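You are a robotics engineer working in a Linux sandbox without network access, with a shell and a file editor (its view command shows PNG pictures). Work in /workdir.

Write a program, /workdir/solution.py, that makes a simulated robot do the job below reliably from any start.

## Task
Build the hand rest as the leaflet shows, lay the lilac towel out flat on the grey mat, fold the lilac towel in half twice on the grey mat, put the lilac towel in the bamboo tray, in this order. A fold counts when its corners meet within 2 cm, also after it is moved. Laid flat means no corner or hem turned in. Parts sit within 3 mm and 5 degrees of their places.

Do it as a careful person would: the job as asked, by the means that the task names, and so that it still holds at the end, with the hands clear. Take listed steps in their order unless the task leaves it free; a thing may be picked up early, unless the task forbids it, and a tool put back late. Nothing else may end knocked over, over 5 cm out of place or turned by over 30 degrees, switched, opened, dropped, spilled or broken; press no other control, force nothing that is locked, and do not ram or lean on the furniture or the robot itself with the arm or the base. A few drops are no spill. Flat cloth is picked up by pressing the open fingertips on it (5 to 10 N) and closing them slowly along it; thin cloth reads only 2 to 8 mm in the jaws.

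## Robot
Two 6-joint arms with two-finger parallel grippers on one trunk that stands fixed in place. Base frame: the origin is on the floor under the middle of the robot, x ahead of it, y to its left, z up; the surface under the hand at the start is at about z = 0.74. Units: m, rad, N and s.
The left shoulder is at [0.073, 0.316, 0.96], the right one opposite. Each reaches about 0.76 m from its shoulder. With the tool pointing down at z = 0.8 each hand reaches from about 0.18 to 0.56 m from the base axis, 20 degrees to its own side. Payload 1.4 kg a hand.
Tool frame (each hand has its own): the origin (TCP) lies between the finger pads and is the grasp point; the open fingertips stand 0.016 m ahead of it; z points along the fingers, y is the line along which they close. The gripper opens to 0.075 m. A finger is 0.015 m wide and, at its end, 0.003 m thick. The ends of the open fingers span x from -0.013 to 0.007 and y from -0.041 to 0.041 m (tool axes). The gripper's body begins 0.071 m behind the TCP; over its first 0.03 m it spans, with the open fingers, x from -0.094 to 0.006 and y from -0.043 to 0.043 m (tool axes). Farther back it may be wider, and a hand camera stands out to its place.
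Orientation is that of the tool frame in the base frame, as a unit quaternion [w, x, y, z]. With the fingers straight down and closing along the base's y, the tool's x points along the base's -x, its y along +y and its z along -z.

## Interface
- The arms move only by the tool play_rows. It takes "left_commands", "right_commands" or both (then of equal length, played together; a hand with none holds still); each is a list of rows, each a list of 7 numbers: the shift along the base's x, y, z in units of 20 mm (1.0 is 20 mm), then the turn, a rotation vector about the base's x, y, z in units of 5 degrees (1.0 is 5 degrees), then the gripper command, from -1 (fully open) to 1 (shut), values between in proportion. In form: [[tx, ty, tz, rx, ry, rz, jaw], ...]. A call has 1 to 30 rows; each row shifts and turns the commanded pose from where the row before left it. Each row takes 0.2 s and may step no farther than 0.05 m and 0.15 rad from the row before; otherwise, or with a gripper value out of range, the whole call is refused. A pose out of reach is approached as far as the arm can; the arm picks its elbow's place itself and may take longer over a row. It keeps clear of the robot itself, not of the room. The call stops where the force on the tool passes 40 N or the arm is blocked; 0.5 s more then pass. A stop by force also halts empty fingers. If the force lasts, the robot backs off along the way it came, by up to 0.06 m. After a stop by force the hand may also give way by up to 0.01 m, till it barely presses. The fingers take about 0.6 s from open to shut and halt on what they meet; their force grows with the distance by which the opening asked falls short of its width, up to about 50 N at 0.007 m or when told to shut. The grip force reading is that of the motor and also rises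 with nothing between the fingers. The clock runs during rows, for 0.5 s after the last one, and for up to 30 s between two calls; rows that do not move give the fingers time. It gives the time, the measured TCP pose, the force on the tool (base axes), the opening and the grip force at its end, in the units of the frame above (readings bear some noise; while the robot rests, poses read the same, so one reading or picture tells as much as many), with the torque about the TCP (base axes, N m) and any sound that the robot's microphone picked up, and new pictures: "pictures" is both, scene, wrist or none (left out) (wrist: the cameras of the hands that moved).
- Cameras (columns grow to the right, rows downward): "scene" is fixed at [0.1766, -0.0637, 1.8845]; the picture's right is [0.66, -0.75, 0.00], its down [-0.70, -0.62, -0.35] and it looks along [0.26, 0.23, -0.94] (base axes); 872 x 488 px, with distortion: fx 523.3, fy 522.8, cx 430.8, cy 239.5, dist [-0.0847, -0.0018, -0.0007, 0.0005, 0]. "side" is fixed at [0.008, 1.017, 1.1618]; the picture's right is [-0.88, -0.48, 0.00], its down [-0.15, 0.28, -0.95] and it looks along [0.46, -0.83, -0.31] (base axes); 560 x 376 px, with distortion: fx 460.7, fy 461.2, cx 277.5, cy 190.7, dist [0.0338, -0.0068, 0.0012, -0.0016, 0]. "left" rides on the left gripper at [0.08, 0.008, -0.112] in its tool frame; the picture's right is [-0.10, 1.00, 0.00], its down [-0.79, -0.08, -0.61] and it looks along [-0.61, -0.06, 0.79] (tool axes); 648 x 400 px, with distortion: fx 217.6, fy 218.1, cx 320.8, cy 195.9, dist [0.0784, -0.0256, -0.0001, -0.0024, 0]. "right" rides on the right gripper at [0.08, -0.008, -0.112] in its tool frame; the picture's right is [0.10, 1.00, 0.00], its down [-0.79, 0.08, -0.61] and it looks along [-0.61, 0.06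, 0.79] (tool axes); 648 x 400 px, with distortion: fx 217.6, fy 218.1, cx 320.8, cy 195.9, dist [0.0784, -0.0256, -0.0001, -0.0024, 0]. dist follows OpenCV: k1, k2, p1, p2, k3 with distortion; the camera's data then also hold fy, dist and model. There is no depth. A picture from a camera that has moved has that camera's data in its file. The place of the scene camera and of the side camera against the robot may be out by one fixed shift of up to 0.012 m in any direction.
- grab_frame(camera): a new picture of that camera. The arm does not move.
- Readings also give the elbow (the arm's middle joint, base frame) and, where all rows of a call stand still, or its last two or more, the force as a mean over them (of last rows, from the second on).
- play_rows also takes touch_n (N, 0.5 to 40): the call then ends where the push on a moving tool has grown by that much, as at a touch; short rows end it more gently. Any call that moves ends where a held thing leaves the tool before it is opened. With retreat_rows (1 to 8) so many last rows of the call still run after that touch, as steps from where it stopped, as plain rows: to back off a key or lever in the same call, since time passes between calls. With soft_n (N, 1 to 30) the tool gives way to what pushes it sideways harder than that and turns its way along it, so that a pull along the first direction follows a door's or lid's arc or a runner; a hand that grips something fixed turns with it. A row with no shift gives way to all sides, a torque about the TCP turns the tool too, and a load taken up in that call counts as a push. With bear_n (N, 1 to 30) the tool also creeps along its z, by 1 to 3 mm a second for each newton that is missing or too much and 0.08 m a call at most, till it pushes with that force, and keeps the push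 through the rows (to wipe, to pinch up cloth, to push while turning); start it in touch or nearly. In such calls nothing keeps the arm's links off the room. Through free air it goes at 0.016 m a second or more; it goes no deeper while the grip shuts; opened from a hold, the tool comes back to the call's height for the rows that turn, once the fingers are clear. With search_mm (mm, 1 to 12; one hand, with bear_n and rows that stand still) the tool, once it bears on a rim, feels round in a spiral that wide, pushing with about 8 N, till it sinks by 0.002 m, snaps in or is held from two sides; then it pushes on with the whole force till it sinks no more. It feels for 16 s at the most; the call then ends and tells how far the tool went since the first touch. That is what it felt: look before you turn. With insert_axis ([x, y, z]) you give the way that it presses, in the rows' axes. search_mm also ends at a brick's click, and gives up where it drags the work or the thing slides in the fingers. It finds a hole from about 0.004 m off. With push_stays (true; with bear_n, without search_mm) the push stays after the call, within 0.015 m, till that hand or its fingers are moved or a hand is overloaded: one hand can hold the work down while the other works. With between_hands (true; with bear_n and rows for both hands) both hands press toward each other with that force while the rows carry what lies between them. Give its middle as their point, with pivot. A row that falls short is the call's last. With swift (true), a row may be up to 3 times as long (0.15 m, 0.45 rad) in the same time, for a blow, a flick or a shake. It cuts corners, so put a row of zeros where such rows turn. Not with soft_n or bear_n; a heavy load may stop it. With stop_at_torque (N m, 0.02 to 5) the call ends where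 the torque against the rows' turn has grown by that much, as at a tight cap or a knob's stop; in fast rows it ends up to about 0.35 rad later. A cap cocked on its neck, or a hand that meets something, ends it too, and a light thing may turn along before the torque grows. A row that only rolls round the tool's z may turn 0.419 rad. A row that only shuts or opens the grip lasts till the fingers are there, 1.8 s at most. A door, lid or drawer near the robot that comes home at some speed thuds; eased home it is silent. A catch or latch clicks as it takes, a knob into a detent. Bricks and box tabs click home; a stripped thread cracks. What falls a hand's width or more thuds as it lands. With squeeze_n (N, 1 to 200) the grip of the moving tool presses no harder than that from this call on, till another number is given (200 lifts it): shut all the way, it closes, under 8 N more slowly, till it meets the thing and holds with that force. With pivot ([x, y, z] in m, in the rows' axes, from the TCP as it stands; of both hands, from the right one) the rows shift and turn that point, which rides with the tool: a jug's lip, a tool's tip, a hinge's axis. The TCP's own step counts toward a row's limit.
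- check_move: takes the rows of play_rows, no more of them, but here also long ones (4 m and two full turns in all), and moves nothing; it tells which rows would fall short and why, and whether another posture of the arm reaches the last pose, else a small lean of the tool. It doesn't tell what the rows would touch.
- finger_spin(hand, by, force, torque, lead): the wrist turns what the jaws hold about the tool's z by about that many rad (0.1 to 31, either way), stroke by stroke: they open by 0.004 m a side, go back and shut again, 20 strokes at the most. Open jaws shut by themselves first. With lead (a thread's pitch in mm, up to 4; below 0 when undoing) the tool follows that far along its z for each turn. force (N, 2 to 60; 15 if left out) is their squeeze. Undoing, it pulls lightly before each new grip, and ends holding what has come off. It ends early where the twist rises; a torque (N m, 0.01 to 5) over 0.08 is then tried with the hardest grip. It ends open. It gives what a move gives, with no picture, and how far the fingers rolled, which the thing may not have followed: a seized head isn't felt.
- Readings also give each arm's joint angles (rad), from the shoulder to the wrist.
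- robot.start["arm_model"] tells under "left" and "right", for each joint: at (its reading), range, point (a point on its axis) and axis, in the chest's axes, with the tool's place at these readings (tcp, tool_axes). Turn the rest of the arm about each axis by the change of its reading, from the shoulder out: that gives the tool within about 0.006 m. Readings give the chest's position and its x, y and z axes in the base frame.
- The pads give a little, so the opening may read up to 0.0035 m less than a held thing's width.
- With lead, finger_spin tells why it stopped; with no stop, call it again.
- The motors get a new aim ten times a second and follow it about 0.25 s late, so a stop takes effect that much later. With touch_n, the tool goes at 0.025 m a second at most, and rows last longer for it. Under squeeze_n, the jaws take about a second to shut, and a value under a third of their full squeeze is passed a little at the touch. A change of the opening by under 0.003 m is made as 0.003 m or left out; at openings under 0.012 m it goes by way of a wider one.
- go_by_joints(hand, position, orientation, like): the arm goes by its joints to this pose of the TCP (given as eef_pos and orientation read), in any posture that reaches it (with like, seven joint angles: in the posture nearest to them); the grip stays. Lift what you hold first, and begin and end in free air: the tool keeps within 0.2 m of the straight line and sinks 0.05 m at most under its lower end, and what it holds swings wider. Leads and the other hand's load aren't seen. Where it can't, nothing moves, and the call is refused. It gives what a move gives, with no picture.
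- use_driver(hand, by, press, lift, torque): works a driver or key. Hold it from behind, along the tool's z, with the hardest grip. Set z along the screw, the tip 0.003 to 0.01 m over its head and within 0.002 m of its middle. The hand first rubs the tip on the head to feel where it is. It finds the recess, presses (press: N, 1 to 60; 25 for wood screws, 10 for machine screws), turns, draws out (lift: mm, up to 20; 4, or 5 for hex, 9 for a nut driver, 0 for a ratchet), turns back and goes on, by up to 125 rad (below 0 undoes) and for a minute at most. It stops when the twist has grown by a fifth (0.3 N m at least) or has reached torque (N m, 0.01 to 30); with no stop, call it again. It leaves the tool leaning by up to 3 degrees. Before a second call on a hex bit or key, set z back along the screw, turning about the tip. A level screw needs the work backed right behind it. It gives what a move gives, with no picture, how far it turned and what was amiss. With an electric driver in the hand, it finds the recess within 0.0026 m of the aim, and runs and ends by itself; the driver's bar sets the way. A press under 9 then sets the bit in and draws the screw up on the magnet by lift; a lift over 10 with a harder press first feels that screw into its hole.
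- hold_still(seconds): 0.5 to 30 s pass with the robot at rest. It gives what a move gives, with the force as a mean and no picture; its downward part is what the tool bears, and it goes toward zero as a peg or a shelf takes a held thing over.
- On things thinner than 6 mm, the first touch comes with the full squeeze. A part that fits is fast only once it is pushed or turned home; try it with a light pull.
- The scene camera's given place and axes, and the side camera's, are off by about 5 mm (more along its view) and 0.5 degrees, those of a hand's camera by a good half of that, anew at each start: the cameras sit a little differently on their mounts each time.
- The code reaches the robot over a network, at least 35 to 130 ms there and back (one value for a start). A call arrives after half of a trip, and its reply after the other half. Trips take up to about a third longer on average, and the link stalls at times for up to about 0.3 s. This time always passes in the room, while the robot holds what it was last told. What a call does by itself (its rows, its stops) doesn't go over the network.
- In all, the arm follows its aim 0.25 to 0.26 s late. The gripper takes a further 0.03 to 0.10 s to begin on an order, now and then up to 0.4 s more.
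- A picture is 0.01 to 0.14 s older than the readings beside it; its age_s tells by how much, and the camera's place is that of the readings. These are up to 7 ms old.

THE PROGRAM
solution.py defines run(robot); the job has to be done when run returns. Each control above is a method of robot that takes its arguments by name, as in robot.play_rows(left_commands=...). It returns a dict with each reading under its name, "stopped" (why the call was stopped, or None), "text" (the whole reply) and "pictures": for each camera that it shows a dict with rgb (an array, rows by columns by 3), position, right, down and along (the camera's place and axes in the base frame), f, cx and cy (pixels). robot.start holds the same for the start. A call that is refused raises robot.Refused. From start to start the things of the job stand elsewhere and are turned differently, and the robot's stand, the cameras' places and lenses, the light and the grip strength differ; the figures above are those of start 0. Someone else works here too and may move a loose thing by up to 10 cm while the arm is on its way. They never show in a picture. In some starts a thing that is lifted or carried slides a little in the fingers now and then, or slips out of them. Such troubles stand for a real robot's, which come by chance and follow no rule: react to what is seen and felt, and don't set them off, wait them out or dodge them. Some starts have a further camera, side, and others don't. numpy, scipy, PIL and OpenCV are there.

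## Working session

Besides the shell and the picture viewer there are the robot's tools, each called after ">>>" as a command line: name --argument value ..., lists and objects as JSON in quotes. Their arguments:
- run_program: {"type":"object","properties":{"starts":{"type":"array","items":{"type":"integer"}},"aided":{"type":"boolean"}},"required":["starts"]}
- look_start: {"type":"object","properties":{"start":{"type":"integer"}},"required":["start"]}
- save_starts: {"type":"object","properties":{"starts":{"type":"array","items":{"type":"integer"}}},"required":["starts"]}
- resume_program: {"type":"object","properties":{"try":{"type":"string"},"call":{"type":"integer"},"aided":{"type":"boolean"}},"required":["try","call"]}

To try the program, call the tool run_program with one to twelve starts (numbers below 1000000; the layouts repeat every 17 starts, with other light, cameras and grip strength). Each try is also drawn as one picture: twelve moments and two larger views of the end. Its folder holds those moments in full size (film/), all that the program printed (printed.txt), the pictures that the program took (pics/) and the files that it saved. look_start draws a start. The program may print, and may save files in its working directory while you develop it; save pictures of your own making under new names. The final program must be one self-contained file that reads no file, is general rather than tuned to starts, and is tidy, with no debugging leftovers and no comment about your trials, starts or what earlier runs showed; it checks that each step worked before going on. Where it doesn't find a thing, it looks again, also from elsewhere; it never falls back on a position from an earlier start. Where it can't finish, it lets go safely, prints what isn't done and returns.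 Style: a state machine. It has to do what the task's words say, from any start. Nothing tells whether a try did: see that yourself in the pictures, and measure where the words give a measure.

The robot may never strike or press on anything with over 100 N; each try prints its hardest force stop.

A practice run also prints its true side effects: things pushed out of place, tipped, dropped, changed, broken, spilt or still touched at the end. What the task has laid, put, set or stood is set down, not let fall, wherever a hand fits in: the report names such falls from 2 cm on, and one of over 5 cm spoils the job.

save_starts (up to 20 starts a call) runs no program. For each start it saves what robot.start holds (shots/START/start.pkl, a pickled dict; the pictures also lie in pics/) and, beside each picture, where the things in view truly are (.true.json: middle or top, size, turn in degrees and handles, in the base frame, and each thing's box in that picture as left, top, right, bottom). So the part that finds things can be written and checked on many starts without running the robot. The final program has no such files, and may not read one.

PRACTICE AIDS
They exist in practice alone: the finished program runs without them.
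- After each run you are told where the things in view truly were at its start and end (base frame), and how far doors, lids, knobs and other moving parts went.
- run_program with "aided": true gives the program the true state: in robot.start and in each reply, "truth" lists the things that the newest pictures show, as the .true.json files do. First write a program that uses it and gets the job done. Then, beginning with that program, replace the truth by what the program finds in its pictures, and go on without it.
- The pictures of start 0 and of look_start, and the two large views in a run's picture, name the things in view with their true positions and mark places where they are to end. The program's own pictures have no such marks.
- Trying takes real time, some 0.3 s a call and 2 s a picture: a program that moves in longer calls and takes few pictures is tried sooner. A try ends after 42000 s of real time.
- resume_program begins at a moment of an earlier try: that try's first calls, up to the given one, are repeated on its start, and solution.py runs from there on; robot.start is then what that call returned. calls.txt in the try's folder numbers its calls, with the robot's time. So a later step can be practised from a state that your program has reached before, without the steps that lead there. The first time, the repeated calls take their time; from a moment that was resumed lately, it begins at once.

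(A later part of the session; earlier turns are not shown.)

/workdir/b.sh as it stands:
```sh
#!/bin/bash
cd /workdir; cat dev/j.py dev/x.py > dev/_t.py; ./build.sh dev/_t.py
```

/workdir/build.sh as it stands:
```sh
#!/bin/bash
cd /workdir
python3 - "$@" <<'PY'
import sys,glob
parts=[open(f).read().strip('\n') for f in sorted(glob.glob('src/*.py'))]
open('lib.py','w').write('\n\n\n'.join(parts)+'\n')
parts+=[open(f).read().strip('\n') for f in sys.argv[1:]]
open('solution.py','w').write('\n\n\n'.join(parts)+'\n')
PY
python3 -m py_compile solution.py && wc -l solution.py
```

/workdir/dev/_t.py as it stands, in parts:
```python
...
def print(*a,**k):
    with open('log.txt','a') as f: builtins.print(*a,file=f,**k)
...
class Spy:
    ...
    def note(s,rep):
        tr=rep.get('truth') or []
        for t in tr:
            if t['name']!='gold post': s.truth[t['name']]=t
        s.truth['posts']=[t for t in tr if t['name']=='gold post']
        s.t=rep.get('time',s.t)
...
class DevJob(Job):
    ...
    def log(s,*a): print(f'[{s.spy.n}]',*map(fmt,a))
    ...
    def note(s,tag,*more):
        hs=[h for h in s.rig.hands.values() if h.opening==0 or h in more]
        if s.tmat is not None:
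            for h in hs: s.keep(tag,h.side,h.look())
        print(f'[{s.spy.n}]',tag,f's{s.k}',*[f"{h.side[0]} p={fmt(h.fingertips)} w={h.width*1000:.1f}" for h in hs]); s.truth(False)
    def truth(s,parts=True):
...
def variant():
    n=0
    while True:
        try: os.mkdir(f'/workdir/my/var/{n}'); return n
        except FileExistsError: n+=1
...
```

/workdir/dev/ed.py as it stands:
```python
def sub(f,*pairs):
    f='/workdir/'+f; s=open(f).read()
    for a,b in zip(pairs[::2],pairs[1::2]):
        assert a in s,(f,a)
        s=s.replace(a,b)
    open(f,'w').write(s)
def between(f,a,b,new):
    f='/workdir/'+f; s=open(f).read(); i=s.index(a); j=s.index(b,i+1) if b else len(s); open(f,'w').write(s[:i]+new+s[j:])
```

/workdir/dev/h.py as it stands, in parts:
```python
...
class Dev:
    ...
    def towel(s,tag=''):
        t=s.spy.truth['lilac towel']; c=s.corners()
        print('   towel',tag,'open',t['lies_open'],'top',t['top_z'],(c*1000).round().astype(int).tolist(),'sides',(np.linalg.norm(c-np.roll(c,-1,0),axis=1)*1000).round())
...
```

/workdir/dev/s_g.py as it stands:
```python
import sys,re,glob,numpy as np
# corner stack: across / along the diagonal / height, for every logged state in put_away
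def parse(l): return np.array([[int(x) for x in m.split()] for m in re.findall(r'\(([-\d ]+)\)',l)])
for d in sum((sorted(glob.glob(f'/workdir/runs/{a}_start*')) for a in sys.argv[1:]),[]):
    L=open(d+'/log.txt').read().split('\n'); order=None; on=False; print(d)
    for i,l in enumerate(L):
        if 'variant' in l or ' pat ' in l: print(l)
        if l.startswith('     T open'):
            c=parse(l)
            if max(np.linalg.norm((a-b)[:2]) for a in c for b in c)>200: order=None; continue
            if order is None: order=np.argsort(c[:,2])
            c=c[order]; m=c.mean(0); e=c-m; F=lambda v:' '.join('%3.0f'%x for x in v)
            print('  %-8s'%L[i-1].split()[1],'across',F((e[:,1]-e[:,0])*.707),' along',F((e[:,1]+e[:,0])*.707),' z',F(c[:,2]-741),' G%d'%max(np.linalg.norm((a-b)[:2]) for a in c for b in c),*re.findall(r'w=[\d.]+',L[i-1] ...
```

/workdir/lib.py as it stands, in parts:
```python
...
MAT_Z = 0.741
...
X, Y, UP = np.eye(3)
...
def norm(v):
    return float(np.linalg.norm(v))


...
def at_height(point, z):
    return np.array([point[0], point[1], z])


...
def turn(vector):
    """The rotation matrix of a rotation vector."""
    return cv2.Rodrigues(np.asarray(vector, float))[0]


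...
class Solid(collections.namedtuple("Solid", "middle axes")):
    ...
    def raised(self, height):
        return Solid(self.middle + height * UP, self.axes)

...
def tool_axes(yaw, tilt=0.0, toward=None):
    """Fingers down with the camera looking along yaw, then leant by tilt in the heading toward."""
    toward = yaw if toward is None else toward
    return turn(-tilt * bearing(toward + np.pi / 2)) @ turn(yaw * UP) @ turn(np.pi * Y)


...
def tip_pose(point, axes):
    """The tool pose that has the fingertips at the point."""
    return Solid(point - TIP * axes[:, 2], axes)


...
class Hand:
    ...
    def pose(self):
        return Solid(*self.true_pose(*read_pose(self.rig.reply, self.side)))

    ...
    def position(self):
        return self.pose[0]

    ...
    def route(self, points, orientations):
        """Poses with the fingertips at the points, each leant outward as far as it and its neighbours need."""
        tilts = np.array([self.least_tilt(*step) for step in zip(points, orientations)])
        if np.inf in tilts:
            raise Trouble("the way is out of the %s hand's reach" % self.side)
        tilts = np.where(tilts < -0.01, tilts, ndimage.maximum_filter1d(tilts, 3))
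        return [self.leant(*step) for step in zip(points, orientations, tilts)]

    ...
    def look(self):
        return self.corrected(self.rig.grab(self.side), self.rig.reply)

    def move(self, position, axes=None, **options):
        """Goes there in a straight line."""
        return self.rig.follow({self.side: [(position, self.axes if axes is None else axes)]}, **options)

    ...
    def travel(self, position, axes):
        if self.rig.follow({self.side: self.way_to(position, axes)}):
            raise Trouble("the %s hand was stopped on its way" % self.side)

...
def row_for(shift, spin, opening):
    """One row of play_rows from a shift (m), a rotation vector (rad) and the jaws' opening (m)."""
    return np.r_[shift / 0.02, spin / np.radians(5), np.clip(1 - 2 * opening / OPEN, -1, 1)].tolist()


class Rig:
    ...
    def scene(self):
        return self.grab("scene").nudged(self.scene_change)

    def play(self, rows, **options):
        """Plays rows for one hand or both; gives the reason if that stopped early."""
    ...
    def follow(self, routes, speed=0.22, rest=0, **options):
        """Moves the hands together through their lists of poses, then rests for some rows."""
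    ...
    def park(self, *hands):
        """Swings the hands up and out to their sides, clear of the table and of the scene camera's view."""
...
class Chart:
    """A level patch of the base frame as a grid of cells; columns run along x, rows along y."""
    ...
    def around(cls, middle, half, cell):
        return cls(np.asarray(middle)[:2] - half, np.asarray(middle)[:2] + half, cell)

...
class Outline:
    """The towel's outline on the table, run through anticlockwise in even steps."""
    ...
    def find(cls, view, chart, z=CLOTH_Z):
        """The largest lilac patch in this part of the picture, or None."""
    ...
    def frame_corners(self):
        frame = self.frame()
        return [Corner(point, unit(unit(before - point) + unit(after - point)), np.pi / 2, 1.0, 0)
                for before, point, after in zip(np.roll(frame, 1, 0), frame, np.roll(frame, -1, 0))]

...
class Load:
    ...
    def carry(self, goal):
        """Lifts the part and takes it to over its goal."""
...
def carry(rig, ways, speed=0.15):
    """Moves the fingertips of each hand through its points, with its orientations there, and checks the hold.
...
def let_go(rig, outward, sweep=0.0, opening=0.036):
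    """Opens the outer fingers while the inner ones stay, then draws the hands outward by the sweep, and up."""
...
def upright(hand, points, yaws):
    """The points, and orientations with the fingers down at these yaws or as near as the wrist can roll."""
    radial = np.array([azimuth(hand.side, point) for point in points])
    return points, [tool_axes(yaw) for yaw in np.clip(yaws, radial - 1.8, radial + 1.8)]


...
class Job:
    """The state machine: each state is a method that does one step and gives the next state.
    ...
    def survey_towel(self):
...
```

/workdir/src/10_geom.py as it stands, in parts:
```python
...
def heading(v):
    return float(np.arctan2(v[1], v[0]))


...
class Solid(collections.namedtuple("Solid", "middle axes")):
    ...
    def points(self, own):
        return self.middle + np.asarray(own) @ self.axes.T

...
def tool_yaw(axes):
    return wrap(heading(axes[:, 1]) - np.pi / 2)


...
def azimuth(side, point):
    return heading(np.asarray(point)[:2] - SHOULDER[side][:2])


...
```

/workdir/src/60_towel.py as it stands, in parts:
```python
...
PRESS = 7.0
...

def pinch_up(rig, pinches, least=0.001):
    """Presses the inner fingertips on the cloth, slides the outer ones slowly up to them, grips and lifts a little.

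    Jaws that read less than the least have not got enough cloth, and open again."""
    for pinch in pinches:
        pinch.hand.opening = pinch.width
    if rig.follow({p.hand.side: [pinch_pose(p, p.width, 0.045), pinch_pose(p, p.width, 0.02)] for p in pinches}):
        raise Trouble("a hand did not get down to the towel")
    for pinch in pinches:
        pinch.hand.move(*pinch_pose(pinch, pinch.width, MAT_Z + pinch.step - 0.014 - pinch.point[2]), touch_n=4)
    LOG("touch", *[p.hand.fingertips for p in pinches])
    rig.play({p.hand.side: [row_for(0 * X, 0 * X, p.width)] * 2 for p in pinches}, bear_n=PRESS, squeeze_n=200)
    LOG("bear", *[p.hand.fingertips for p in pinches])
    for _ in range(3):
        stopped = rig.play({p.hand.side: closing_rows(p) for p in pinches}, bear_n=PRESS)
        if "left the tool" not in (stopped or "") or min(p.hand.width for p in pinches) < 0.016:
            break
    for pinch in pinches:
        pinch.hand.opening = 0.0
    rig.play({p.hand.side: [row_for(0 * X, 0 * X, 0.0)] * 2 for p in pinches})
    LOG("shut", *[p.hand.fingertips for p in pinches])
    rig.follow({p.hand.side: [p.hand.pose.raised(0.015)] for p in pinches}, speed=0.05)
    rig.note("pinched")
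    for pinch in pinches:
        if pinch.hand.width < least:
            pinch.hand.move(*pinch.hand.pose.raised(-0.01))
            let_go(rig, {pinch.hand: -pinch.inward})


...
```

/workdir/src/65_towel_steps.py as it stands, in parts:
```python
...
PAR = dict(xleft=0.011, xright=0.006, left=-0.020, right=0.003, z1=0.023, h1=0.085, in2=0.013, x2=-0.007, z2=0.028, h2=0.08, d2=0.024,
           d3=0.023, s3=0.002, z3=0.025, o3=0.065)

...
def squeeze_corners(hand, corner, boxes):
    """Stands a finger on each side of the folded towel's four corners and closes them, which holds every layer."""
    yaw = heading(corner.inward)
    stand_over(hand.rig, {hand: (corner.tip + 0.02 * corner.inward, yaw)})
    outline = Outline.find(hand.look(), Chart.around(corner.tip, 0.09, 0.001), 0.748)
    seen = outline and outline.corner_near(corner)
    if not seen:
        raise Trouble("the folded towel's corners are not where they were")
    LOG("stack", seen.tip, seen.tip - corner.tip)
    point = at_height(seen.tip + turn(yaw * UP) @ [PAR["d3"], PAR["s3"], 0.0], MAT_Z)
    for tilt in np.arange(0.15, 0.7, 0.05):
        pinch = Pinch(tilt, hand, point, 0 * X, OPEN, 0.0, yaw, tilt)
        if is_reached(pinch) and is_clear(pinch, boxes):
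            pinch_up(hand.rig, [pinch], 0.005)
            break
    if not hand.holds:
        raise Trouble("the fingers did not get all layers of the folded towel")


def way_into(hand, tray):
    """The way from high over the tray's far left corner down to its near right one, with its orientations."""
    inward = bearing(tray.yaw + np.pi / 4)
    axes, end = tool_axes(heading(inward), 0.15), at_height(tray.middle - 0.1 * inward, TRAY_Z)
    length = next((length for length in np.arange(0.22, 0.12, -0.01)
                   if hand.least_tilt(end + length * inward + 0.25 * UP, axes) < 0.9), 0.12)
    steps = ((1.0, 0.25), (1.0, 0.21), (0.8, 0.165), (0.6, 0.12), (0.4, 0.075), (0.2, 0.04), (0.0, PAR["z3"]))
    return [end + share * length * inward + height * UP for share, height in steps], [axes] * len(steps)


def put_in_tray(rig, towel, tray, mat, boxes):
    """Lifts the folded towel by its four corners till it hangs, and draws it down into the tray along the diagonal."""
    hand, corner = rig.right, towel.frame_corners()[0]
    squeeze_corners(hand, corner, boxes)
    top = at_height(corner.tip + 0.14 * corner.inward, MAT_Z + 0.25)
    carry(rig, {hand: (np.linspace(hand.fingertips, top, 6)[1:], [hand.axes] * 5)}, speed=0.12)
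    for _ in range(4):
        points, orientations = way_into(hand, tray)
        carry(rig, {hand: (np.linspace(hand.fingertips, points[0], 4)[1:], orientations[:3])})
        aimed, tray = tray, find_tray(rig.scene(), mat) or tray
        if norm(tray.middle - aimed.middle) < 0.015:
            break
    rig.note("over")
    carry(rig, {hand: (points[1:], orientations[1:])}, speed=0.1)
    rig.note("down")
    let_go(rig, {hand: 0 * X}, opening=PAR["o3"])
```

```bash
cd /workdir && grep -v "tray 0\|rectangle\|\] off\|\] bear\|touch\|shut\|reach" runs/055_start2/log.txt | cut -c1-85
```

```text
resumed /workdir/my/state/2_393.5.pkl 393.5
== probe call 274 t=393.5 real=0
[277] par 0.03 0.008 0.3 0.02
     T open 0.28 (348 -174 744) (352 -182 750) (351 -196 751) (354 -186 761) gaps [8,
[279] edge right (426 -42 745) (1 0 0) (-25 -1000 0)
[286] pinched s2 r p=(430 -68 760) w=7.6
     T open 0.24 (348 -174 744) (351 -181 750) (349 -191 754) (348 -175 763) gaps [7,
[290] over s4 r p=(426 -257 942) w=6.8
     T open 0.1 (347 -234 811) (345 -258 813) (340 -267 813) (339 -285 839) gaps [24,
[293] down s5 r p=(430 -71 762) w=6.8
     T open 0.24 (346 -187 744) (347 -194 750) (343 -197 755) (342 -184 763) gaps [7,
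[297] par 0.036 0.008 0.3 0.02
     T open 0.26 (346 -187 744) (347 -194 750) (343 -197 755) (341 -183 762) gaps [7,
[299] edge right (434 -54 745) (2 0 0) (-163 -987 0)
[306] pinched s7 r p=(434 -85 762) w=7.9
     T open 0.24 (346 -187 744) (347 -192 751) (345 -194 756) (346 -173 763) gaps [5,
[310] over s9 r p=(402 -271 940) w=7.6
     T open 0.09 (329 -242 803) (327 -255 808) (337 -275 802) (340 -283 825) gaps [13
[313] down s10 r p=(435 -91 762) w=7.9
     T open 0.24 (337 -204 744) (338 -206 753) (351 -219 755) (357 -199 763) gaps [2,
[317] par 0.042 0.01 0.3 0.03
     T open 0.27 (338 -201 744) (338 -203 753) (351 -215 755) (357 -195 763) gaps [2,
[319] edge right (435 -66 745) (2 1 0) (-126 -992 0)
[326] pinched s12 r p=(440 -100 758) w=8.3
     T open 0.25 (336 -198 744) (337 -199 753) (350 -210 756) (359 -188 763) gaps [1,
[330] over s14 r p=(417 -289 941) w=7.9
     T open 0.1 (353 -232 822) (342 -246 824) (350 -291 814) (353 -301 837) gaps [17,
[333] down s15 r p=(439 -101 771) w=7.9
     T open 0.23 (339 -185 744) (340 -192 753) (363 -218 751) (371 -203 762) gaps [7,
[337] par 0.036 0.008 0.3 0.03
     T open 0.27 (339 -185 744) (340 -192 753) (362 -217 751) (370 -202 762) gaps [7,
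[339] edge right (439 -67 745) (5 2 0) (-226 -974 0)
[346] pinched s17 r p=(436 -99 759) w=7.9
     T open 0.26 (339 -185 744) (339 -190 753) (361 -214 752) (367 -195 762) gaps [5,
[350] over s19 r p=(393 -283 941) w=7.6
     T open 0.09 (338 -237 806) (330 -249 810) (345 -276 803) (347 -288 829) gaps [13
[353] down s20 r p=(437 -99 771) w=7.6
     T open 0.25 (338 -191 744) (334 -192 752) (350 -211 752) (359 -195 762) gaps [4,
     T open 0.28 (338 -190 744) (334 -192 752) (350 -211 752) (358 -195 762) gaps [4,
```

```bash
cd /workdir && python3 - <<'E'
import sys; sys.path.insert(0,'dev')
from ed import *
sub('src/60_towel.py','def pinch_up(rig, pinches, least=0.001):','def pinch_up(rig, pinches, least=0.001, squeeze=200):','bear_n=PRESS, squeeze_n=200)','bear_n=PRESS, squeeze_n=squeeze)')
sub('src/65_towel_steps.py','pinch_up(hand.rig, [pinch], 0.005)','pinch_up(hand.rig, [pinch], 0.005, PAR["f3"])','o3=0.065)','o3=0.065, f3=200, t3=0.15)','np.arange(0.15, 0.7, 0.05)','np.arange(PAR["t3"], 0.9, 0.05)',
 '(0.4, 0.075), (0.2, 0.04), (0.0, PAR["z3"])','(0.4, 0.08), (0.2, PAR["z3"] + 0.01), (0.0, PAR["z3"])')
E
cat > dev/x.py <<'E'
DevJob.MOST_TRIES=dict(Job.MOST_TRIES,spread_towel=7,put_away=1,second_fold=3,first_fold=2,survey_parts=16)
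V=[dict(z3=0.05),dict(f3=8),dict(f3=8,z3=0.05,d3=0.03),dict(t3=0.6,z3=0.05,d3=0.028)][variant()]
PAR.update(V); print('variant',V)
E
rm -rf my/var/*; ./b.sh
```

```text
2371 solution.py
```

>>> resume_program --try "052_start2" --call 274 --aided true

```text
start 2: the program ran to its end; ended at 440 s after 26 calls; force stops 0; side effects: none; picture: runs/056_start2/film.png
truly, at the start (base frame, m): hand rest foot middle [0.381, 0.238, 0.749], turned 84.0 degrees; wrist cushion middle [0.63, 0.198, 0.76], turned 3.0 degrees; gold post middle [0.485, 0.31, 0.772], turned -2.0 degrees; gold post middle [0.636, 0.278, 0.772], turned -178.0 degrees; gold post middle [0.346, 0.414, 0.772], turned -141.0 degrees; lilac towel middle [0.43, -0.365, 0.759], its own corners [[0.523, -0.297, 0.743], [0.468, -0.412, 0.743], [0.462, -0.482, 0.745], [0.324, -0.272, 0.749]], 36% lying open; grey mat top [0.512, -0.05, 0.741], turned -90.0 degrees; tray top [0.677, -0.38, 0.745], turned -90.0 degrees
truly, at the end (base frame, m): hand rest foot middle [0.397, 0.347, 0.749], turned 54.0 degrees; wrist cushion middle [0.399, 0.346, 0.821], turned 54.0 degrees; gold post middle [0.439, 0.403, 0.779], turned 11.0 degrees; gold post middle [0.397, 0.347, 0.779], turned -168.0 degrees; gold post middle [0.356, 0.29, 0.779], turned -165.0 degrees; lilac towel middle [0.657, -0.388, 0.766], its own corners [[0.604, -0.438, 0.748], [0.592, -0.444, 0.755], [0.589, -0.463, 0.752], [0.58, -0.451, 0.769]], 23% lying open; grey mat top [0.512, -0.05, 0.741], turned -90.0 degrees; tray top [0.677, -0.38, 0.745], turned -90.0 degrees
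```

>>> resume_program --try "052_start2" --call 274 --aided true

```text
start 2: the program ran to its end; ended at 444 s after 26 calls; force stops 0; side effects: none; picture: runs/057_start2/film.png
truly, at the start (base frame, m): hand rest foot middle [0.381, 0.238, 0.749], turned 84.0 degrees; wrist cushion middle [0.63, 0.198, 0.76], turned 3.0 degrees; gold post middle [0.485, 0.31, 0.772], turned -2.0 degrees; gold post middle [0.636, 0.278, 0.772], turned -178.0 degrees; gold post middle [0.346, 0.414, 0.772], turned -141.0 degrees; lilac towel middle [0.43, -0.365, 0.759], its own corners [[0.523, -0.297, 0.743], [0.468, -0.412, 0.743], [0.462, -0.482, 0.745], [0.324, -0.272, 0.749]], 36% lying open; grey mat top [0.512, -0.05, 0.741], turned -90.0 degrees; tray top [0.677, -0.38, 0.745], turned -90.0 degrees
truly, at the end (base frame, m): hand rest foot middle [0.397, 0.347, 0.749], turned 54.0 degrees; wrist cushion middle [0.399, 0.346, 0.821], turned 54.0 degrees; gold post middle [0.439, 0.403, 0.779], turned 11.0 degrees; gold post middle [0.397, 0.347, 0.779], turned -168.0 degrees; gold post middle [0.356, 0.29, 0.779], turned -165.0 degrees; lilac towel middle [0.69, -0.388, 0.766], its own corners [[0.679, -0.301, 0.748], [0.607, -0.437, 0.753], [0.589, -0.449, 0.748], [0.586, -0.44, 0.764]], 24% lying open; grey mat top [0.512, -0.05, 0.741], turned -90.0 degrees; tray top [0.677, -0.38, 0.745], turned -90.0 degrees
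```

>>> resume_program --try "052_start2" --call 274 --aided true

```text
start 2: the program ran to its end; ended at 445 s after 25 calls; force stops 0; side effects: none; picture: runs/058_start2/film.png
truly, at the start (base frame, m): hand rest foot middle [0.381, 0.238, 0.749], turned 84.0 degrees; wrist cushion middle [0.63, 0.198, 0.76], turned 3.0 degrees; gold post middle [0.485, 0.31, 0.772], turned -2.0 degrees; gold post middle [0.636, 0.278, 0.772], turned -178.0 degrees; gold post middle [0.346, 0.414, 0.772], turned -141.0 degrees; lilac towel middle [0.43, -0.365, 0.759], its own corners [[0.523, -0.297, 0.743], [0.468, -0.412, 0.743], [0.462, -0.482, 0.745], [0.324, -0.272, 0.749]], 36% lying open; grey mat top [0.512, -0.05, 0.741], turned -90.0 degrees; tray top [0.677, -0.38, 0.745], turned -90.0 degrees
truly, at the end (base frame, m): hand rest foot middle [0.397, 0.347, 0.749], turned 54.0 degrees; wrist cushion middle [0.399, 0.346, 0.821], turned 54.0 degrees; gold post middle [0.439, 0.403, 0.779], turned 11.0 degrees; gold post middle [0.397, 0.347, 0.779], turned -168.0 degrees; gold post middle [0.356, 0.29, 0.779], turned -165.0 degrees; lilac towel middle [0.66, -0.397, 0.765], its own corners [[0.599, -0.451, 0.748], [0.599, -0.459, 0.752], [0.592, -0.476, 0.748], [0.583, -0.458, 0.756]], 24% lying open; grey mat top [0.512, -0.05, 0.741], turned -90.0 degrees; tray top [0.677, -0.38, 0.745], turned -90.0 degrees
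```

>>> resume_program --try "052_start2" --call 274 --aided true

```text
start 2: the program ran to its end; ended at 449 s after 26 calls; force stops 0; side effects: none; picture: runs/059_start2/film.png
truly, at the start (base frame, m): hand rest foot middle [0.381, 0.238, 0.749], turned 84.0 degrees; wrist cushion middle [0.63, 0.198, 0.76], turned 3.0 degrees; gold post middle [0.485, 0.31, 0.772], turned -2.0 degrees; gold post middle [0.636, 0.278, 0.772], turned -178.0 degrees; gold post middle [0.346, 0.414, 0.772], turned -141.0 degrees; lilac towel middle [0.43, -0.365, 0.759], its own corners [[0.523, -0.297, 0.743], [0.468, -0.412, 0.743], [0.462, -0.482, 0.745], [0.324, -0.272, 0.749]], 36% lying open; grey mat top [0.512, -0.05, 0.741], turned -90.0 degrees; tray top [0.677, -0.38, 0.745], turned -90.0 degrees
truly, at the end (base frame, m): hand rest foot middle [0.397, 0.347, 0.749], turned 54.0 degrees; wrist cushion middle [0.399, 0.346, 0.821], turned 54.0 degrees; gold post middle [0.439, 0.403, 0.779], turned 11.0 degrees; gold post middle [0.397, 0.347, 0.779], turned -168.0 degrees; gold post middle [0.356, 0.29, 0.779], turned -165.0 degrees; lilac towel middle [0.683, -0.395, 0.762], its own corners [[0.659, -0.303, 0.75], [0.607, -0.472, 0.753], [0.585, -0.474, 0.766], [0.594, -0.464, 0.781]], 29% lying open; grey mat top [0.512, -0.05, 0.741], turned -90.0 degrees; tray top [0.677, -0.38, 0.745], turned -90.0 degrees
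```

```bash
cd /workdir; python3 dev/s_g.py 056 057 058 059
```

```text
/workdir/runs/056_start2
variant {'z3': 0.05}
  area     across  10   1  -8  -3  along   5   2  -8   1  z   3   9  10  20  G22
  pinched  across  -2   2  -1   1  along   3   1  -8   3  z  12  22  29  50  G11 w=6.8
  over     across  -8  -3  -2  13  along  11   5  -7  -8  z 259 261 261 279  G28 w=6.1
  down     across  -4  -1  -1   6  along   6   3  -9  -0  z  56  64  69  91  G15 w=6.1
  area     across  -1   3  -8   7  along  17   4 -11  -9  z   7  14  11  28  G29
/workdir/runs/057_start2
variant {'f3': 8}
  area     across  10   1  -8  -3  along   5   2  -8   1  z   3   9  10  20  G22
  pinched  across  -1   1  -2   1  along   4   0  -9   5  z  15  22  28  52  G13 w=10.1
  over     across  47 -22 -21  -4  along  -8  11  -1  -2  z  46 262 262 283  G72 w=6.8
  down     across  40 -16 -16  -8  along 124 -38 -48 -38  z   7  39  43  69  G181 w=6.5
  area     across  30 -16 -11  -3  along 120 -27 -48 -44  z   7  12   7  23  G173
/workdir/runs/058_start2
variant {'f3': 8, 'z3': 0.05, 'd3': 0.03}
  area     across  10   1  -8  -3  along   5   2  -8   1  z   3   9  10  20  G22
  pinched  across   3  -1  -6   4  along   3   4  -9   2  z  10  31  41  51  G15 w=14.0
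  over     across  -9  -2  -1  11  along  14   5 -13  -5  z 251 267 270 275  G28 w=11.2
  down     across  -4  -1  -3   8  along   6   5 -11   0  z  51  72  84  91  G16 w=11.2
  area     across   3  -3 -10   9  along  11   5 -11  -5  z   7  11   7  15  G25
/workdir/runs/059_start2
variant {'t3': 0.6, 'z3': 0.05, 'd3': 0.028}
  area     across  10   1  -8  -3  along   5   2  -8   1  z   3   9  10  20  G22
  pinched  across  -1   2  -1  -1  along   2   1  -8   5  z  17  23  33  43  G13 w=7.9
  over     across  46 -19 -16 -11  along -20  10  -1  11  z  32 261 267 278  G71 w=7.2
  down     across  51 -17 -17 -17  along 111 -38 -45 -29  z   9  66  76  82  G170 w=7.2
  area     across  55 -28 -14 -13  along 122 -34 -51 -37  z   9  12  25  40  G186
```

```bash
cd /workdir && cat > dev/x.py <<'E'
DevJob.MOST_TRIES=dict(Job.MOST_TRIES,spread_towel=7,put_away=1,second_fold=3,first_fold=2,survey_parts=16)
V=[dict(f3=15,z3=0.035,d3=0.034,st=[(0.06,0.012,8),(0.12,0.012,8),(0.06,-0.012,8)]),dict(f3=200,z3=0.035,d3=0.034,st=[(0.06,0.012,20),(0.12,0.012,20),(0.06,-0.012,20)])][variant()]
PAR.update(V); print('variant',V)
def check_tray(s):
    rig=s.rig; h=rig.right; c=s.towel.frame_corners()[0]
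    for at,by,F in PAR['st']:
        p=c.tip+at*c.inward; h.opening=0.0
        ax=h.route([at_height(p,MAT_Z+0.03)],[tool_axes(-0.6)])[0].axes
        if h.position[2]>0.89: h.travel(*tip_pose(at_height(p,MAT_Z+0.08),ax))
        h.move(*tip_pose(at_height(p,MAT_Z+0.05),ax))
        h.move(*tip_pose(at_height(p,MAT_Z-0.01),ax),touch_n=F)
        a=h.fingertips
        for _ in range(4):
            rest=by*c.inward-(h.fingertips-a)*[1,1,0]
            if norm(rest)<0.002: break
            rig.play({h.side:[row_for(rest/3,0*X,0.0)]*3})
        s.log('pat',a,h.fingertips-a,np.array(rig.reply[h.side+'_force'])/1000)
        h.move(*h.pose.raised(0.05),speed=0.08)
        s.note('after')
    rig.park(); rig.scene(); s.truth()
DevJob.check_tray=check_tray
E
rm -rf my/var/*; ./b.sh
```

```text
2389 solution.py
```

>>> resume_program --try "052_start2" --call 274 --aided true

```text
start 2: the program ran to its end; ended at 472 s after 46 calls; force stops 0; side effects: none; picture: runs/060_start2/film.png
truly, at the start (base frame, m): hand rest foot middle [0.381, 0.238, 0.749], turned 84.0 degrees; wrist cushion middle [0.63, 0.198, 0.76], turned 3.0 degrees; gold post middle [0.485, 0.31, 0.772], turned -2.0 degrees; gold post middle [0.636, 0.278, 0.772], turned -178.0 degrees; gold post middle [0.346, 0.414, 0.772], turned -141.0 degrees; lilac towel middle [0.43, -0.365, 0.759], its own corners [[0.523, -0.297, 0.743], [0.468, -0.412, 0.743], [0.462, -0.482, 0.745], [0.324, -0.272, 0.749]], 36% lying open; grey mat top [0.512, -0.05, 0.741], turned -90.0 degrees; tray top [0.677, -0.38, 0.745], turned -90.0 degrees
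truly, at the end (base frame, m): hand rest foot middle [0.397, 0.347, 0.749], turned 54.0 degrees; wrist cushion middle [0.399, 0.346, 0.821], turned 54.0 degrees; gold post middle [0.439, 0.403, 0.779], turned 11.0 degrees; gold post middle [0.397, 0.347, 0.779], turned -168.0 degrees; gold post middle [0.356, 0.29, 0.779], turned -165.0 degrees; lilac towel middle [0.665, -0.398, 0.762], its own corners [[0.602, -0.449, 0.748], [0.592, -0.45, 0.752], [0.586, -0.472, 0.748], [0.58, -0.456, 0.759]], 24% lying open; grey mat top [0.512, -0.05, 0.741], turned -90.0 degrees; tray top [0.677, -0.38, 0.745], turned -90.0 degrees
```

>>> resume_program --try "052_start2" --call 274 --aided true

```text
start 2: the program ran to its end; ended at 477 s after 48 calls; force stops 0; side effects: none; picture: runs/061_start2/film.png
truly, at the start (base frame, m): hand rest foot middle [0.381, 0.238, 0.749], turned 84.0 degrees; wrist cushion middle [0.63, 0.198, 0.76], turned 3.0 degrees; gold post middle [0.485, 0.31, 0.772], turned -2.0 degrees; gold post middle [0.636, 0.278, 0.772], turned -178.0 degrees; gold post middle [0.346, 0.414, 0.772], turned -141.0 degrees; lilac towel middle [0.43, -0.365, 0.759], its own corners [[0.523, -0.297, 0.743], [0.468, -0.412, 0.743], [0.462, -0.482, 0.745], [0.324, -0.272, 0.749]], 36% lying open; grey mat top [0.512, -0.05, 0.741], turned -90.0 degrees; tray top [0.677, -0.38, 0.745], turned -90.0 degrees
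truly, at the end (base frame, m): hand rest foot middle [0.397, 0.347, 0.749], turned 54.0 degrees; wrist cushion middle [0.399, 0.346, 0.821], turned 54.0 degrees; gold post middle [0.439, 0.403, 0.779], turned 11.0 degrees; gold post middle [0.397, 0.347, 0.779], turned -168.0 degrees; gold post middle [0.356, 0.29, 0.779], turned -165.0 degrees; lilac towel middle [0.663, -0.395, 0.762], its own corners [[0.602, -0.445, 0.748], [0.586, -0.442, 0.748], [0.581, -0.469, 0.748], [0.574, -0.452, 0.767]], 25% lying open; grey mat top [0.512, -0.05, 0.741], turned -90.0 degrees; tray top [0.677, -0.38, 0.745], turned -90.0 degrees
```

```bash
cd /workdir; python3 dev/s_g.py 060 061; grep -A1 after runs/06[01]*/log.txt | grep "T open" | cut -c28-120
```

```text
/workdir/runs/060_start2
variant {'f3': 15, 'z3': 0.035, 'd3': 0.034, 'st': [(0.06, 0.012, 8), (0.12, 0.012, 8), (0.06, -0.012, 8)]}
  area     across  10   1  -8  -3  along   5   2  -8   1  z   3   9  10  20  G22
  pinched  across   4  -1  -7   4  along   1   4  -6   1  z  17  31  45  50  G13 w=14.0
  over     across  -9  -3   1  11  along  11   5 -12  -5  z 247 261 268 268  G26 w=12.6
  down     across -11   1  -1  11  along   9   2  -9  -2  z  31  54  69  71  G24 w=11.5
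  area     across  -3   3  -8   7  along  13   5 -11  -7  z   7  13  10  24  G25
[304] pat (635 -441 759) (8 7 1) (-5 0 6)
  after    across  -3   4  -8   7  along  13   5 -11  -7  z   7  12   8  20  G25 w=0.0
[310] pat (685 -404 760) (10 7 1) (-4 -0 3)
  after    across  -2   3  -7   6  along  12   5 -11  -5  z   7  11   7  21  G23 w=0.0
[316] pat (633 -441 759) (-9 -9 1) (3 -1 2)
  after    across  -3   3  -8   8  along  14   6 -14  -7  z   7  11   7  18  G28 w=0.0
  open     across  -3   3  -8   8  along  14   6 -14  -7  z   7  11   7  18  G28
/workdir/runs/061_start2
variant {'f3': 200, 'z3': 0.035, 'd3': 0.034, 'st': [(0.06, 0.012, 20), (0.12, 0.012, 20), (0.06, -0.012, 20)]}
  area     across  10   1  -8  -3  along   5   2  -8   1  z   3   9  10  20  G22
  pinched  across   4  -1  -5   3  along   1   5  -8   2  z  17  31  41  45  G13 w=10.4
  over     across  -7  -2  -1  10  along  11   5 -13  -4  z 246 260 264 267  G24 w=10.1
  down     across  -9   1  -1   9  along   8   3 -11  -1  z  30  54  66  69  G20 w=9.0
  area     across  -4   6  -9   7  along  13   5 -12  -7  z   7  12  10  26  G25
[305] pat (633 -430 758) (9 6 1) (-4 -1 12)
  after    across  -7   7  -8   9  along  13   5 -11  -8  z   7  10   7  26  G26 w=0.0
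[311] pat (685 -394 758) (9 6 2) (-2 -2 11)
  after    across  -5   7  -8   7  along  12   5 -12  -5  z   7  10   7  21  G24 w=0.0
[318] pat (633 -430 757) (-9 -8 2) (4 -0 3)
  after    across  -7   7  -9   8  along  16   7 -15  -8  z   7   7   7  26  G31 w=0.0
  open     across  -7   7  -9   8  along  16   7 -15  -8  z   7   7   7  26  G31
  T open 0.24 (607 -452 748) (596 -453 753) (593 -473 749) (585 -459 761) gaps [11, 25, 23, 2
  T open 0.23 (607 -450 748) (598 -451 752) (594 -470 748) (589 -456 762) gaps [9, 23, 18, 19
  T open 0.24 (607 -450 748) (597 -451 752) (591 -473 748) (585 -457 759) gaps [10, 28, 23, 2
  T open 0.23 (606 -448 748) (591 -444 751) (590 -466 748) (580 -452 767) gaps [15, 24, 26, 2
  T open 0.24 (607 -446 748) (594 -442 751) (592 -465 748) (587 -449 762) gaps [13, 24, 20, 2
  T open 0.25 (607 -446 748) (591 -443 748) (586 -470 748) (579 -453 767) gaps [16, 31, 28, 2
```

```bash
cd /workdir && python3 - <<'E'
import sys; sys.path.insert(0,'dev')
from ed import *
sub('src/65_towel_steps.py','    yaw = heading(corner.inward)\n','    yaw = heading(corner.inward)\n    radial = azimuth(hand.side, corner.tip)\n    held = np.clip(yaw, radial - 1.85, radial + 1.85)\n',
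'corner.inward, yaw)})\n    outline = Outline.find(hand.look(), Chart.around(corner.tip, 0.09','corner.inward, held)})\n    outline = Outline.find(hand.look(), Chart.around(corner.tip, 0.09',
'for tilt in np.arange(PAR["t3"], 0.9, 0.05):','for tilt in sorted(np.arange(-0.7, 0.9, 0.05), key=lambda tilt: abs(tilt - PAR["t3"])):','OPEN, 0.0, yaw, tilt)','OPEN, 0.0, held, tilt)',
'towel.frame_corners()[0]','towel.frame_corners()[PAR["c3"]]','t3=0.15)','t3=0.15, c3=0)',
'(np.linspace(hand.fingertips, top, 6)[1:], [hand.axes] * 5)','upright(hand, np.linspace(hand.fingertips, top, 6)[1:], np.full(5, tool_yaw(hand.axes)))')
sub('src/65_towel_steps.py','        carry(rig, {hand: (np.linspace(hand.fingertips, points[0], 4)[1:], orientations[:3])})','        carry(rig, {hand: (np.linspace(hand.fingertips, points[0], 4)[1:], [tool_axes(yaw, 0.15) for yaw in np.linspace(tool_yaw(hand.axes), tool_yaw(orientations[0]), 4)[1:]])})')
E
sed -n 76,125p src/10_geom.py | grep -A8 "def tool_axes\|def tool_yaw"
cat > dev/x.py <<'E'
DevJob.MOST_TRIES=dict(Job.MOST_TRIES,spread_towel=7,put_away=1,second_fold=3,first_fold=2,survey_parts=16)
V=[dict(f3=200,z3=0.035,d3=0.03,c3=1,t3=0.0),dict(f3=200,z3=0.035,d3=0.03,c3=3,t3=0.15)][variant()]
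PAR.update(V); print('variant',V)
E
rm -rf my/var/*; ./b.sh
```

```text
def tool_axes(yaw, tilt=0.0, toward=None):
    """Fingers down with the camera looking along yaw, then leant by tilt in the heading toward."""
    toward = yaw if toward is None else toward
    return turn(-tilt * bearing(toward + np.pi / 2)) @ turn(yaw * UP) @ turn(np.pi * Y)


def tool_yaw(axes):
    return wrap(heading(axes[:, 1]) - np.pi / 2)


def arm_frames(side, q):
    """A point on each joint's axis, the axes, and the tool's orientation."""
    base = turn(q[0] * UP)
    shoulder = SHOULDER[side] + SHOULDER_OFFSET * base[:, 0]
    elbow = shoulder + UPPER_ARM * base @ turn(q[1] * Y)[:, 2]
2373 solution.py
```

>>> resume_program --try "052_start2" --call 274 --aided true

```text
start 2: the program ran to its end; ended at 442 s after 28 calls; force stops 0; side effects: none; picture: runs/062_start2/film.png
truly, at the start (base frame, m): hand rest foot middle [0.381, 0.238, 0.749], turned 84.0 degrees; wrist cushion middle [0.63, 0.198, 0.76], turned 3.0 degrees; gold post middle [0.485, 0.31, 0.772], turned -2.0 degrees; gold post middle [0.636, 0.278, 0.772], turned -178.0 degrees; gold post middle [0.346, 0.414, 0.772], turned -141.0 degrees; lilac towel middle [0.43, -0.365, 0.759], its own corners [[0.523, -0.297, 0.743], [0.468, -0.412, 0.743], [0.462, -0.482, 0.745], [0.324, -0.272, 0.749]], 36% lying open; grey mat top [0.512, -0.05, 0.741], turned -90.0 degrees; tray top [0.677, -0.38, 0.745], turned -90.0 degrees
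truly, at the end (base frame, m): hand rest foot middle [0.397, 0.347, 0.749], turned 54.0 degrees; wrist cushion middle [0.399, 0.346, 0.821], turned 54.0 degrees; gold post middle [0.439, 0.403, 0.779], turned 11.0 degrees; gold post middle [0.397, 0.347, 0.779], turned -168.0 degrees; gold post middle [0.356, 0.29, 0.779], turned -165.0 degrees; lilac towel middle [0.662, -0.405, 0.765], its own corners [[0.656, -0.346, 0.748], [0.632, -0.353, 0.748], [0.633, -0.382, 0.756], [0.589, -0.384, 0.748]], 24% lying open; grey mat top [0.512, -0.05, 0.741], turned -90.0 degrees; tray top [0.677, -0.38, 0.745], turned -90.0 degrees
```

>>> resume_program --try "052_start2" --call 274 --aided true

```text
start 2: the program ran to its end; ended at 438 s after 25 calls; force stops 0; side effects: none; picture: runs/063_start2/film.png
truly, at the start (base frame, m): hand rest foot middle [0.381, 0.238, 0.749], turned 84.0 degrees; wrist cushion middle [0.63, 0.198, 0.76], turned 3.0 degrees; gold post middle [0.485, 0.31, 0.772], turned -2.0 degrees; gold post middle [0.636, 0.278, 0.772], turned -178.0 degrees; gold post middle [0.346, 0.414, 0.772], turned -141.0 degrees; lilac towel middle [0.43, -0.365, 0.759], its own corners [[0.523, -0.297, 0.743], [0.468, -0.412, 0.743], [0.462, -0.482, 0.745], [0.324, -0.272, 0.749]], 36% lying open; grey mat top [0.512, -0.05, 0.741], turned -90.0 degrees; tray top [0.677, -0.38, 0.745], turned -90.0 degrees
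truly, at the end (base frame, m): hand rest foot middle [0.397, 0.347, 0.749], turned 54.0 degrees; wrist cushion middle [0.399, 0.346, 0.821], turned 54.0 degrees; gold post middle [0.439, 0.403, 0.779], turned 11.0 degrees; gold post middle [0.397, 0.347, 0.779], turned -168.0 degrees; gold post middle [0.356, 0.29, 0.779], turned -165.0 degrees; lilac towel middle [0.656, -0.401, 0.764], its own corners [[0.695, -0.445, 0.748], [0.681, -0.422, 0.753], [0.695, -0.434, 0.752], [0.711, -0.47, 0.762]], 23% lying open; grey mat top [0.512, -0.05, 0.741], turned -90.0 degrees; tray top [0.677, -0.38, 0.745], turned -90.0 degrees
```

```bash
cd /workdir && grep -v "tray 0\|rectangle\|\] off\|\] bear\|touch\|shut\|reach" runs/06[23]*/log.txt | cut -c24-140
```

```text
:variant {'f3': 200, 'z3': 0.035, 'd3': 0.03, 'c3': 1, 't3': 0.0}
:resumed /workdir/my/state/2_393.5.pkl 393.5
:== survey_towel call 274 t=393.5 real=0
:   s1 area 0.28
:     T open 0.28 (348 -174 744) (352 -182 750) (351 -196 751) (354 -186 761) gaps [8, 22, 13, 14, 4, 10]
:== put_away call 277 t=400.9 real=7
:[280] stack (491 -203 748) (-2 2 3)
:   !stop 284 stopped in row 5 (right hand): the held thing left the tool; the commanded pose is now the measured one
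:   !stop 285 stopped in row 2 (right hand): the held thing left the tool; the commanded pose is now the measured one
:   !stop 286 stopped in row 2 (right hand): the held thing left the tool; the commanded pose is now the measured one
:[289] pinched s2 r p=(454 -194 757) w=10.8
:     T open 0.22 (348 -174 744) (359 -184 751) (371 -203 744) (366 -195 758) gaps [14, 37, 27, 22, 13, 9]
:[295] over s4 r p=(751 -318 995) w=9.0
:     T open 0.13 (725 -285 885) (710 -277 950) (714 -296 946) (693 -286 979) gaps [16, 15, 32, 19, 19, 22]
:[298] down s5 r p=(615 -455 780) w=9.0
:     T open 0.2 (661 -347 748) (638 -354 748) (638 -382 756) (591 -391 755) gaps [24, 41, 82, 28, 59, 47]
:== survey_towel call 300 t=437.0 real=202
:   s6 area 0.24
:     T open 0.24 (661 -347 748) (637 -354 748) (638 -383 756) (594 -385 748) gaps [24, 42, 77, 29, 53, 44]
:== check_tray call 302 t=442.1 real=207
:[302] beyond -0.001
:variant {'f3': 200, 'z3': 0.035, 'd3': 0.03, 'c3': 3, 't3': 0.15}
:resumed /workdir/my/state/2_393.5.pkl 393.5
:== survey_towel call 274 t=393.5 real=0
:   s1 area 0.28
:     T open 0.28 (348 -174 744) (352 -182 750) (351 -196 751) (354 -186 761) gaps [8, 22, 13, 14, 4, 10]
:== put_away call 277 t=400.9 real=8
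:[279] stack (351 -42 748) (1 -2 3)
:[286] pinched s2 r p=(370 -67 759) w=11.9
:     T open 0.23 (345 -166 744) (349 -168 750) (345 -178 754) (342 -162 762) gaps [4, 11, 4, 10, 9, 16]
:[292] over s4 r p=(751 -318 993) w=10.1
:     T open 0.15 (807 -366 875) (764 -360 948) (763 -371 957) (757 -366 981) gaps [43, 44, 50, 11, 9, 7]
:[295] down s5 r p=(616 -454 779) w=9.4
:     T open 0.21 (700 -446 748) (685 -422 753) (698 -436 753) (705 -475 763) gaps [28, 10, 28, 19, 55, 38]
:== survey_towel call 297 t=433.2 real=189
:   s6 area 0.23
:     T open 0.23 (700 -446 748) (686 -423 753) (700 -435 752) (716 -472 762) gaps [26, 10, 29, 18, 56, 39]
:== check_tray call 299 t=438.4 real=194
:[299] beyond -0.001
```

```bash
cd /workdir && python3 - <<'E'
import sys; sys.path.insert(0,'dev')
from ed import *
sub('src/65_towel_steps.py','    yaw = heading(corner.inward)\n    radial = azimuth(hand.side, corner.tip)\n    held = np.clip(yaw, radial - 1.85, radial + 1.85)\n','    yaw = heading(corner.inward)\n',
'corner.inward, held)})','corner.inward, yaw)})','OPEN, 0.0, held, tilt)','OPEN, 0.0, yaw, tilt)',
'towel.frame_corners()[PAR["c3"]]','towel.frame_corners()[0]',', c3=0)',')',
'upright(hand, np.linspace(hand.fingertips, top, 6)[1:], np.full(5, tool_yaw(hand.axes)))','(np.linspace(hand.fingertips, top, 6)[1:], [hand.axes] * 5)',
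'[tool_axes(yaw, 0.15) for yaw in np.linspace(tool_yaw(hand.axes), tool_yaw(orientations[0]), 4)[1:]]','orientations[:3]')
E
cat > dev/x.py <<'E'
DevJob.MOST_TRIES=dict(Job.MOST_TRIES,spread_towel=7,put_away=1,second_fold=3,first_fold=2,survey_parts=16)
V=[dict(z3=0.03,d3=0.034,seq=[(0,0.15,0.0),(0,0.15,-0.4),(0,0.15,0.4)]),dict(z3=0.03,d3=0.034,seq=[(1,0.15,0.0),(1,0.5,-0.5)]),dict(z3=0.03,d3=0.036,t3=0.5)][variant()]
PAR.update(V); print('variant',V)
def probe(s):
    rig=s.rig; h=rig.right
    for hang,t3,tilt in PAR['seq']:
        s.survey_towel(); s.truth(); PAR['t3']=t3; s.log('pat',hang,t3,tilt)
        c=s.towel.frame_corners()[0]; squeeze_corners(h,c,s.boxes); a=at_height(h.fingertips,MAT_Z); ax=turn(-tilt*Y)@h.axes
        if hang:
            for p in np.linspace(h.fingertips,a+0.14*c.inward+0.25*UP,4)[1:]: h.move(*tip_pose(p,ax),speed=0.12)
            rig.follow({'right':[tip_pose(a+0.2*k*c.inward+z*UP,ax) for k,z in ((1,0.21),(.8,.165),(.6,.12),(.4,.08),(.2,.04))]},speed=0.1)
        h.move(*tip_pose(a+PAR['z3']*UP,ax),speed=0.1); s.note('down')
        let_go(rig,{h:0*X},opening=PAR['o3'])
    s.survey_towel(); s.truth()
if 'seq' in V:
    DevJob.probe=probe
    _i=DevJob.__init__
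    def init(s,robot): _i(s,robot); s.first='probe'
    DevJob.__init__=init
E
rm -rf my/var/*; ./b.sh
```

```text
2387 solution.py
```

>>> resume_program --try "052_start2" --call 274 --aided true

```text
start 2: the program ran to its end; ended at 480 s after 52 calls; force stops 0; side effects: none; picture: runs/064_start2/film.png
truly, at the start (base frame, m): hand rest foot middle [0.381, 0.238, 0.749], turned 84.0 degrees; wrist cushion middle [0.63, 0.198, 0.76], turned 3.0 degrees; gold post middle [0.485, 0.31, 0.772], turned -2.0 degrees; gold post middle [0.636, 0.278, 0.772], turned -178.0 degrees; gold post middle [0.346, 0.414, 0.772], turned -141.0 degrees; lilac towel middle [0.43, -0.365, 0.759], its own corners [[0.523, -0.297, 0.743], [0.468, -0.412, 0.743], [0.462, -0.482, 0.745], [0.324, -0.272, 0.749]], 36% lying open; grey mat top [0.512, -0.05, 0.741], turned -90.0 degrees; tray top [0.677, -0.38, 0.745], turned -90.0 degrees
truly, at the end (base frame, m): hand rest foot middle [0.397, 0.347, 0.749], turned 54.0 degrees; wrist cushion middle [0.399, 0.346, 0.821], turned 54.0 degrees; gold post middle [0.439, 0.403, 0.779], turned 11.0 degrees; gold post middle [0.397, 0.347, 0.779], turned -168.0 degrees; gold post middle [0.356, 0.29, 0.779], turned -165.0 degrees; lilac towel middle [0.395, -0.123, 0.766], its own corners [[0.355, -0.194, 0.753], [0.34, -0.19, 0.769], [0.326, -0.206, 0.786], [0.324, -0.192, 0.784]], 21% lying open; grey mat top [0.512, -0.05, 0.741], turned -90.0 degrees; tray top [0.677, -0.38, 0.745], turned -90.0 degrees
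```

>>> resume_program --try "052_start2" --call 274 --aided true

```text
start 2: the program ran to its end; ended at 470 s after 41 calls; force stops 0; side effects: none; picture: runs/065_start2/film.png
truly, at the start (base frame, m): hand rest foot middle [0.381, 0.238, 0.749], turned 84.0 degrees; wrist cushion middle [0.63, 0.198, 0.76], turned 3.0 degrees; gold post middle [0.485, 0.31, 0.772], turned -2.0 degrees; gold post middle [0.636, 0.278, 0.772], turned -178.0 degrees; gold post middle [0.346, 0.414, 0.772], turned -141.0 degrees; lilac towel middle [0.43, -0.365, 0.759], its own corners [[0.523, -0.297, 0.743], [0.468, -0.412, 0.743], [0.462, -0.482, 0.745], [0.324, -0.272, 0.749]], 36% lying open; grey mat top [0.512, -0.05, 0.741], turned -90.0 degrees; tray top [0.677, -0.38, 0.745], turned -90.0 degrees
truly, at the end (base frame, m): hand rest foot middle [0.397, 0.347, 0.749], turned 54.0 degrees; wrist cushion middle [0.399, 0.346, 0.821], turned 54.0 degrees; gold post middle [0.439, 0.403, 0.779], turned 11.0 degrees; gold post middle [0.397, 0.347, 0.779], turned -168.0 degrees; gold post middle [0.356, 0.29, 0.779], turned -165.0 degrees; lilac towel middle [0.404, -0.131, 0.762], its own corners [[0.34, -0.19, 0.744], [0.341, -0.193, 0.755], [0.337, -0.209, 0.761], [0.333, -0.196, 0.768]], 23% lying open; grey mat top [0.512, -0.05, 0.741], turned -90.0 degrees; tray top [0.677, -0.38, 0.745], turned -90.0 degrees
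```

>>> resume_program --try "052_start2" --call 274 --aided true

```text
start 2: the program ran to its end; ended at 448 s after 27 calls; force stops 0; side effects: none; picture: runs/066_start2/film.png
truly, at the start (base frame, m): hand rest foot middle [0.381, 0.238, 0.749], turned 84.0 degrees; wrist cushion middle [0.63, 0.198, 0.76], turned 3.0 degrees; gold post middle [0.485, 0.31, 0.772], turned -2.0 degrees; gold post middle [0.636, 0.278, 0.772], turned -178.0 degrees; gold post middle [0.346, 0.414, 0.772], turned -141.0 degrees; lilac towel middle [0.43, -0.365, 0.759], its own corners [[0.523, -0.297, 0.743], [0.468, -0.412, 0.743], [0.462, -0.482, 0.745], [0.324, -0.272, 0.749]], 36% lying open; grey mat top [0.512, -0.05, 0.741], turned -90.0 degrees; tray top [0.677, -0.38, 0.745], turned -90.0 degrees
truly, at the end (base frame, m): hand rest foot middle [0.397, 0.347, 0.749], turned 54.0 degrees; wrist cushion middle [0.399, 0.346, 0.821], turned 54.0 degrees; gold post middle [0.439, 0.403, 0.779], turned 11.0 degrees; gold post middle [0.397, 0.347, 0.779], turned -168.0 degrees; gold post middle [0.356, 0.29, 0.779], turned -165.0 degrees; lilac towel middle [0.675, -0.4, 0.767], its own corners [[0.628, -0.445, 0.749], [0.597, -0.463, 0.77], [0.59, -0.472, 0.792], [0.588, -0.457, 0.794]], 21% lying open; grey mat top [0.512, -0.05, 0.741], turned -90.0 degrees; tray top [0.677, -0.38, 0.745], turned -90.0 degrees
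```

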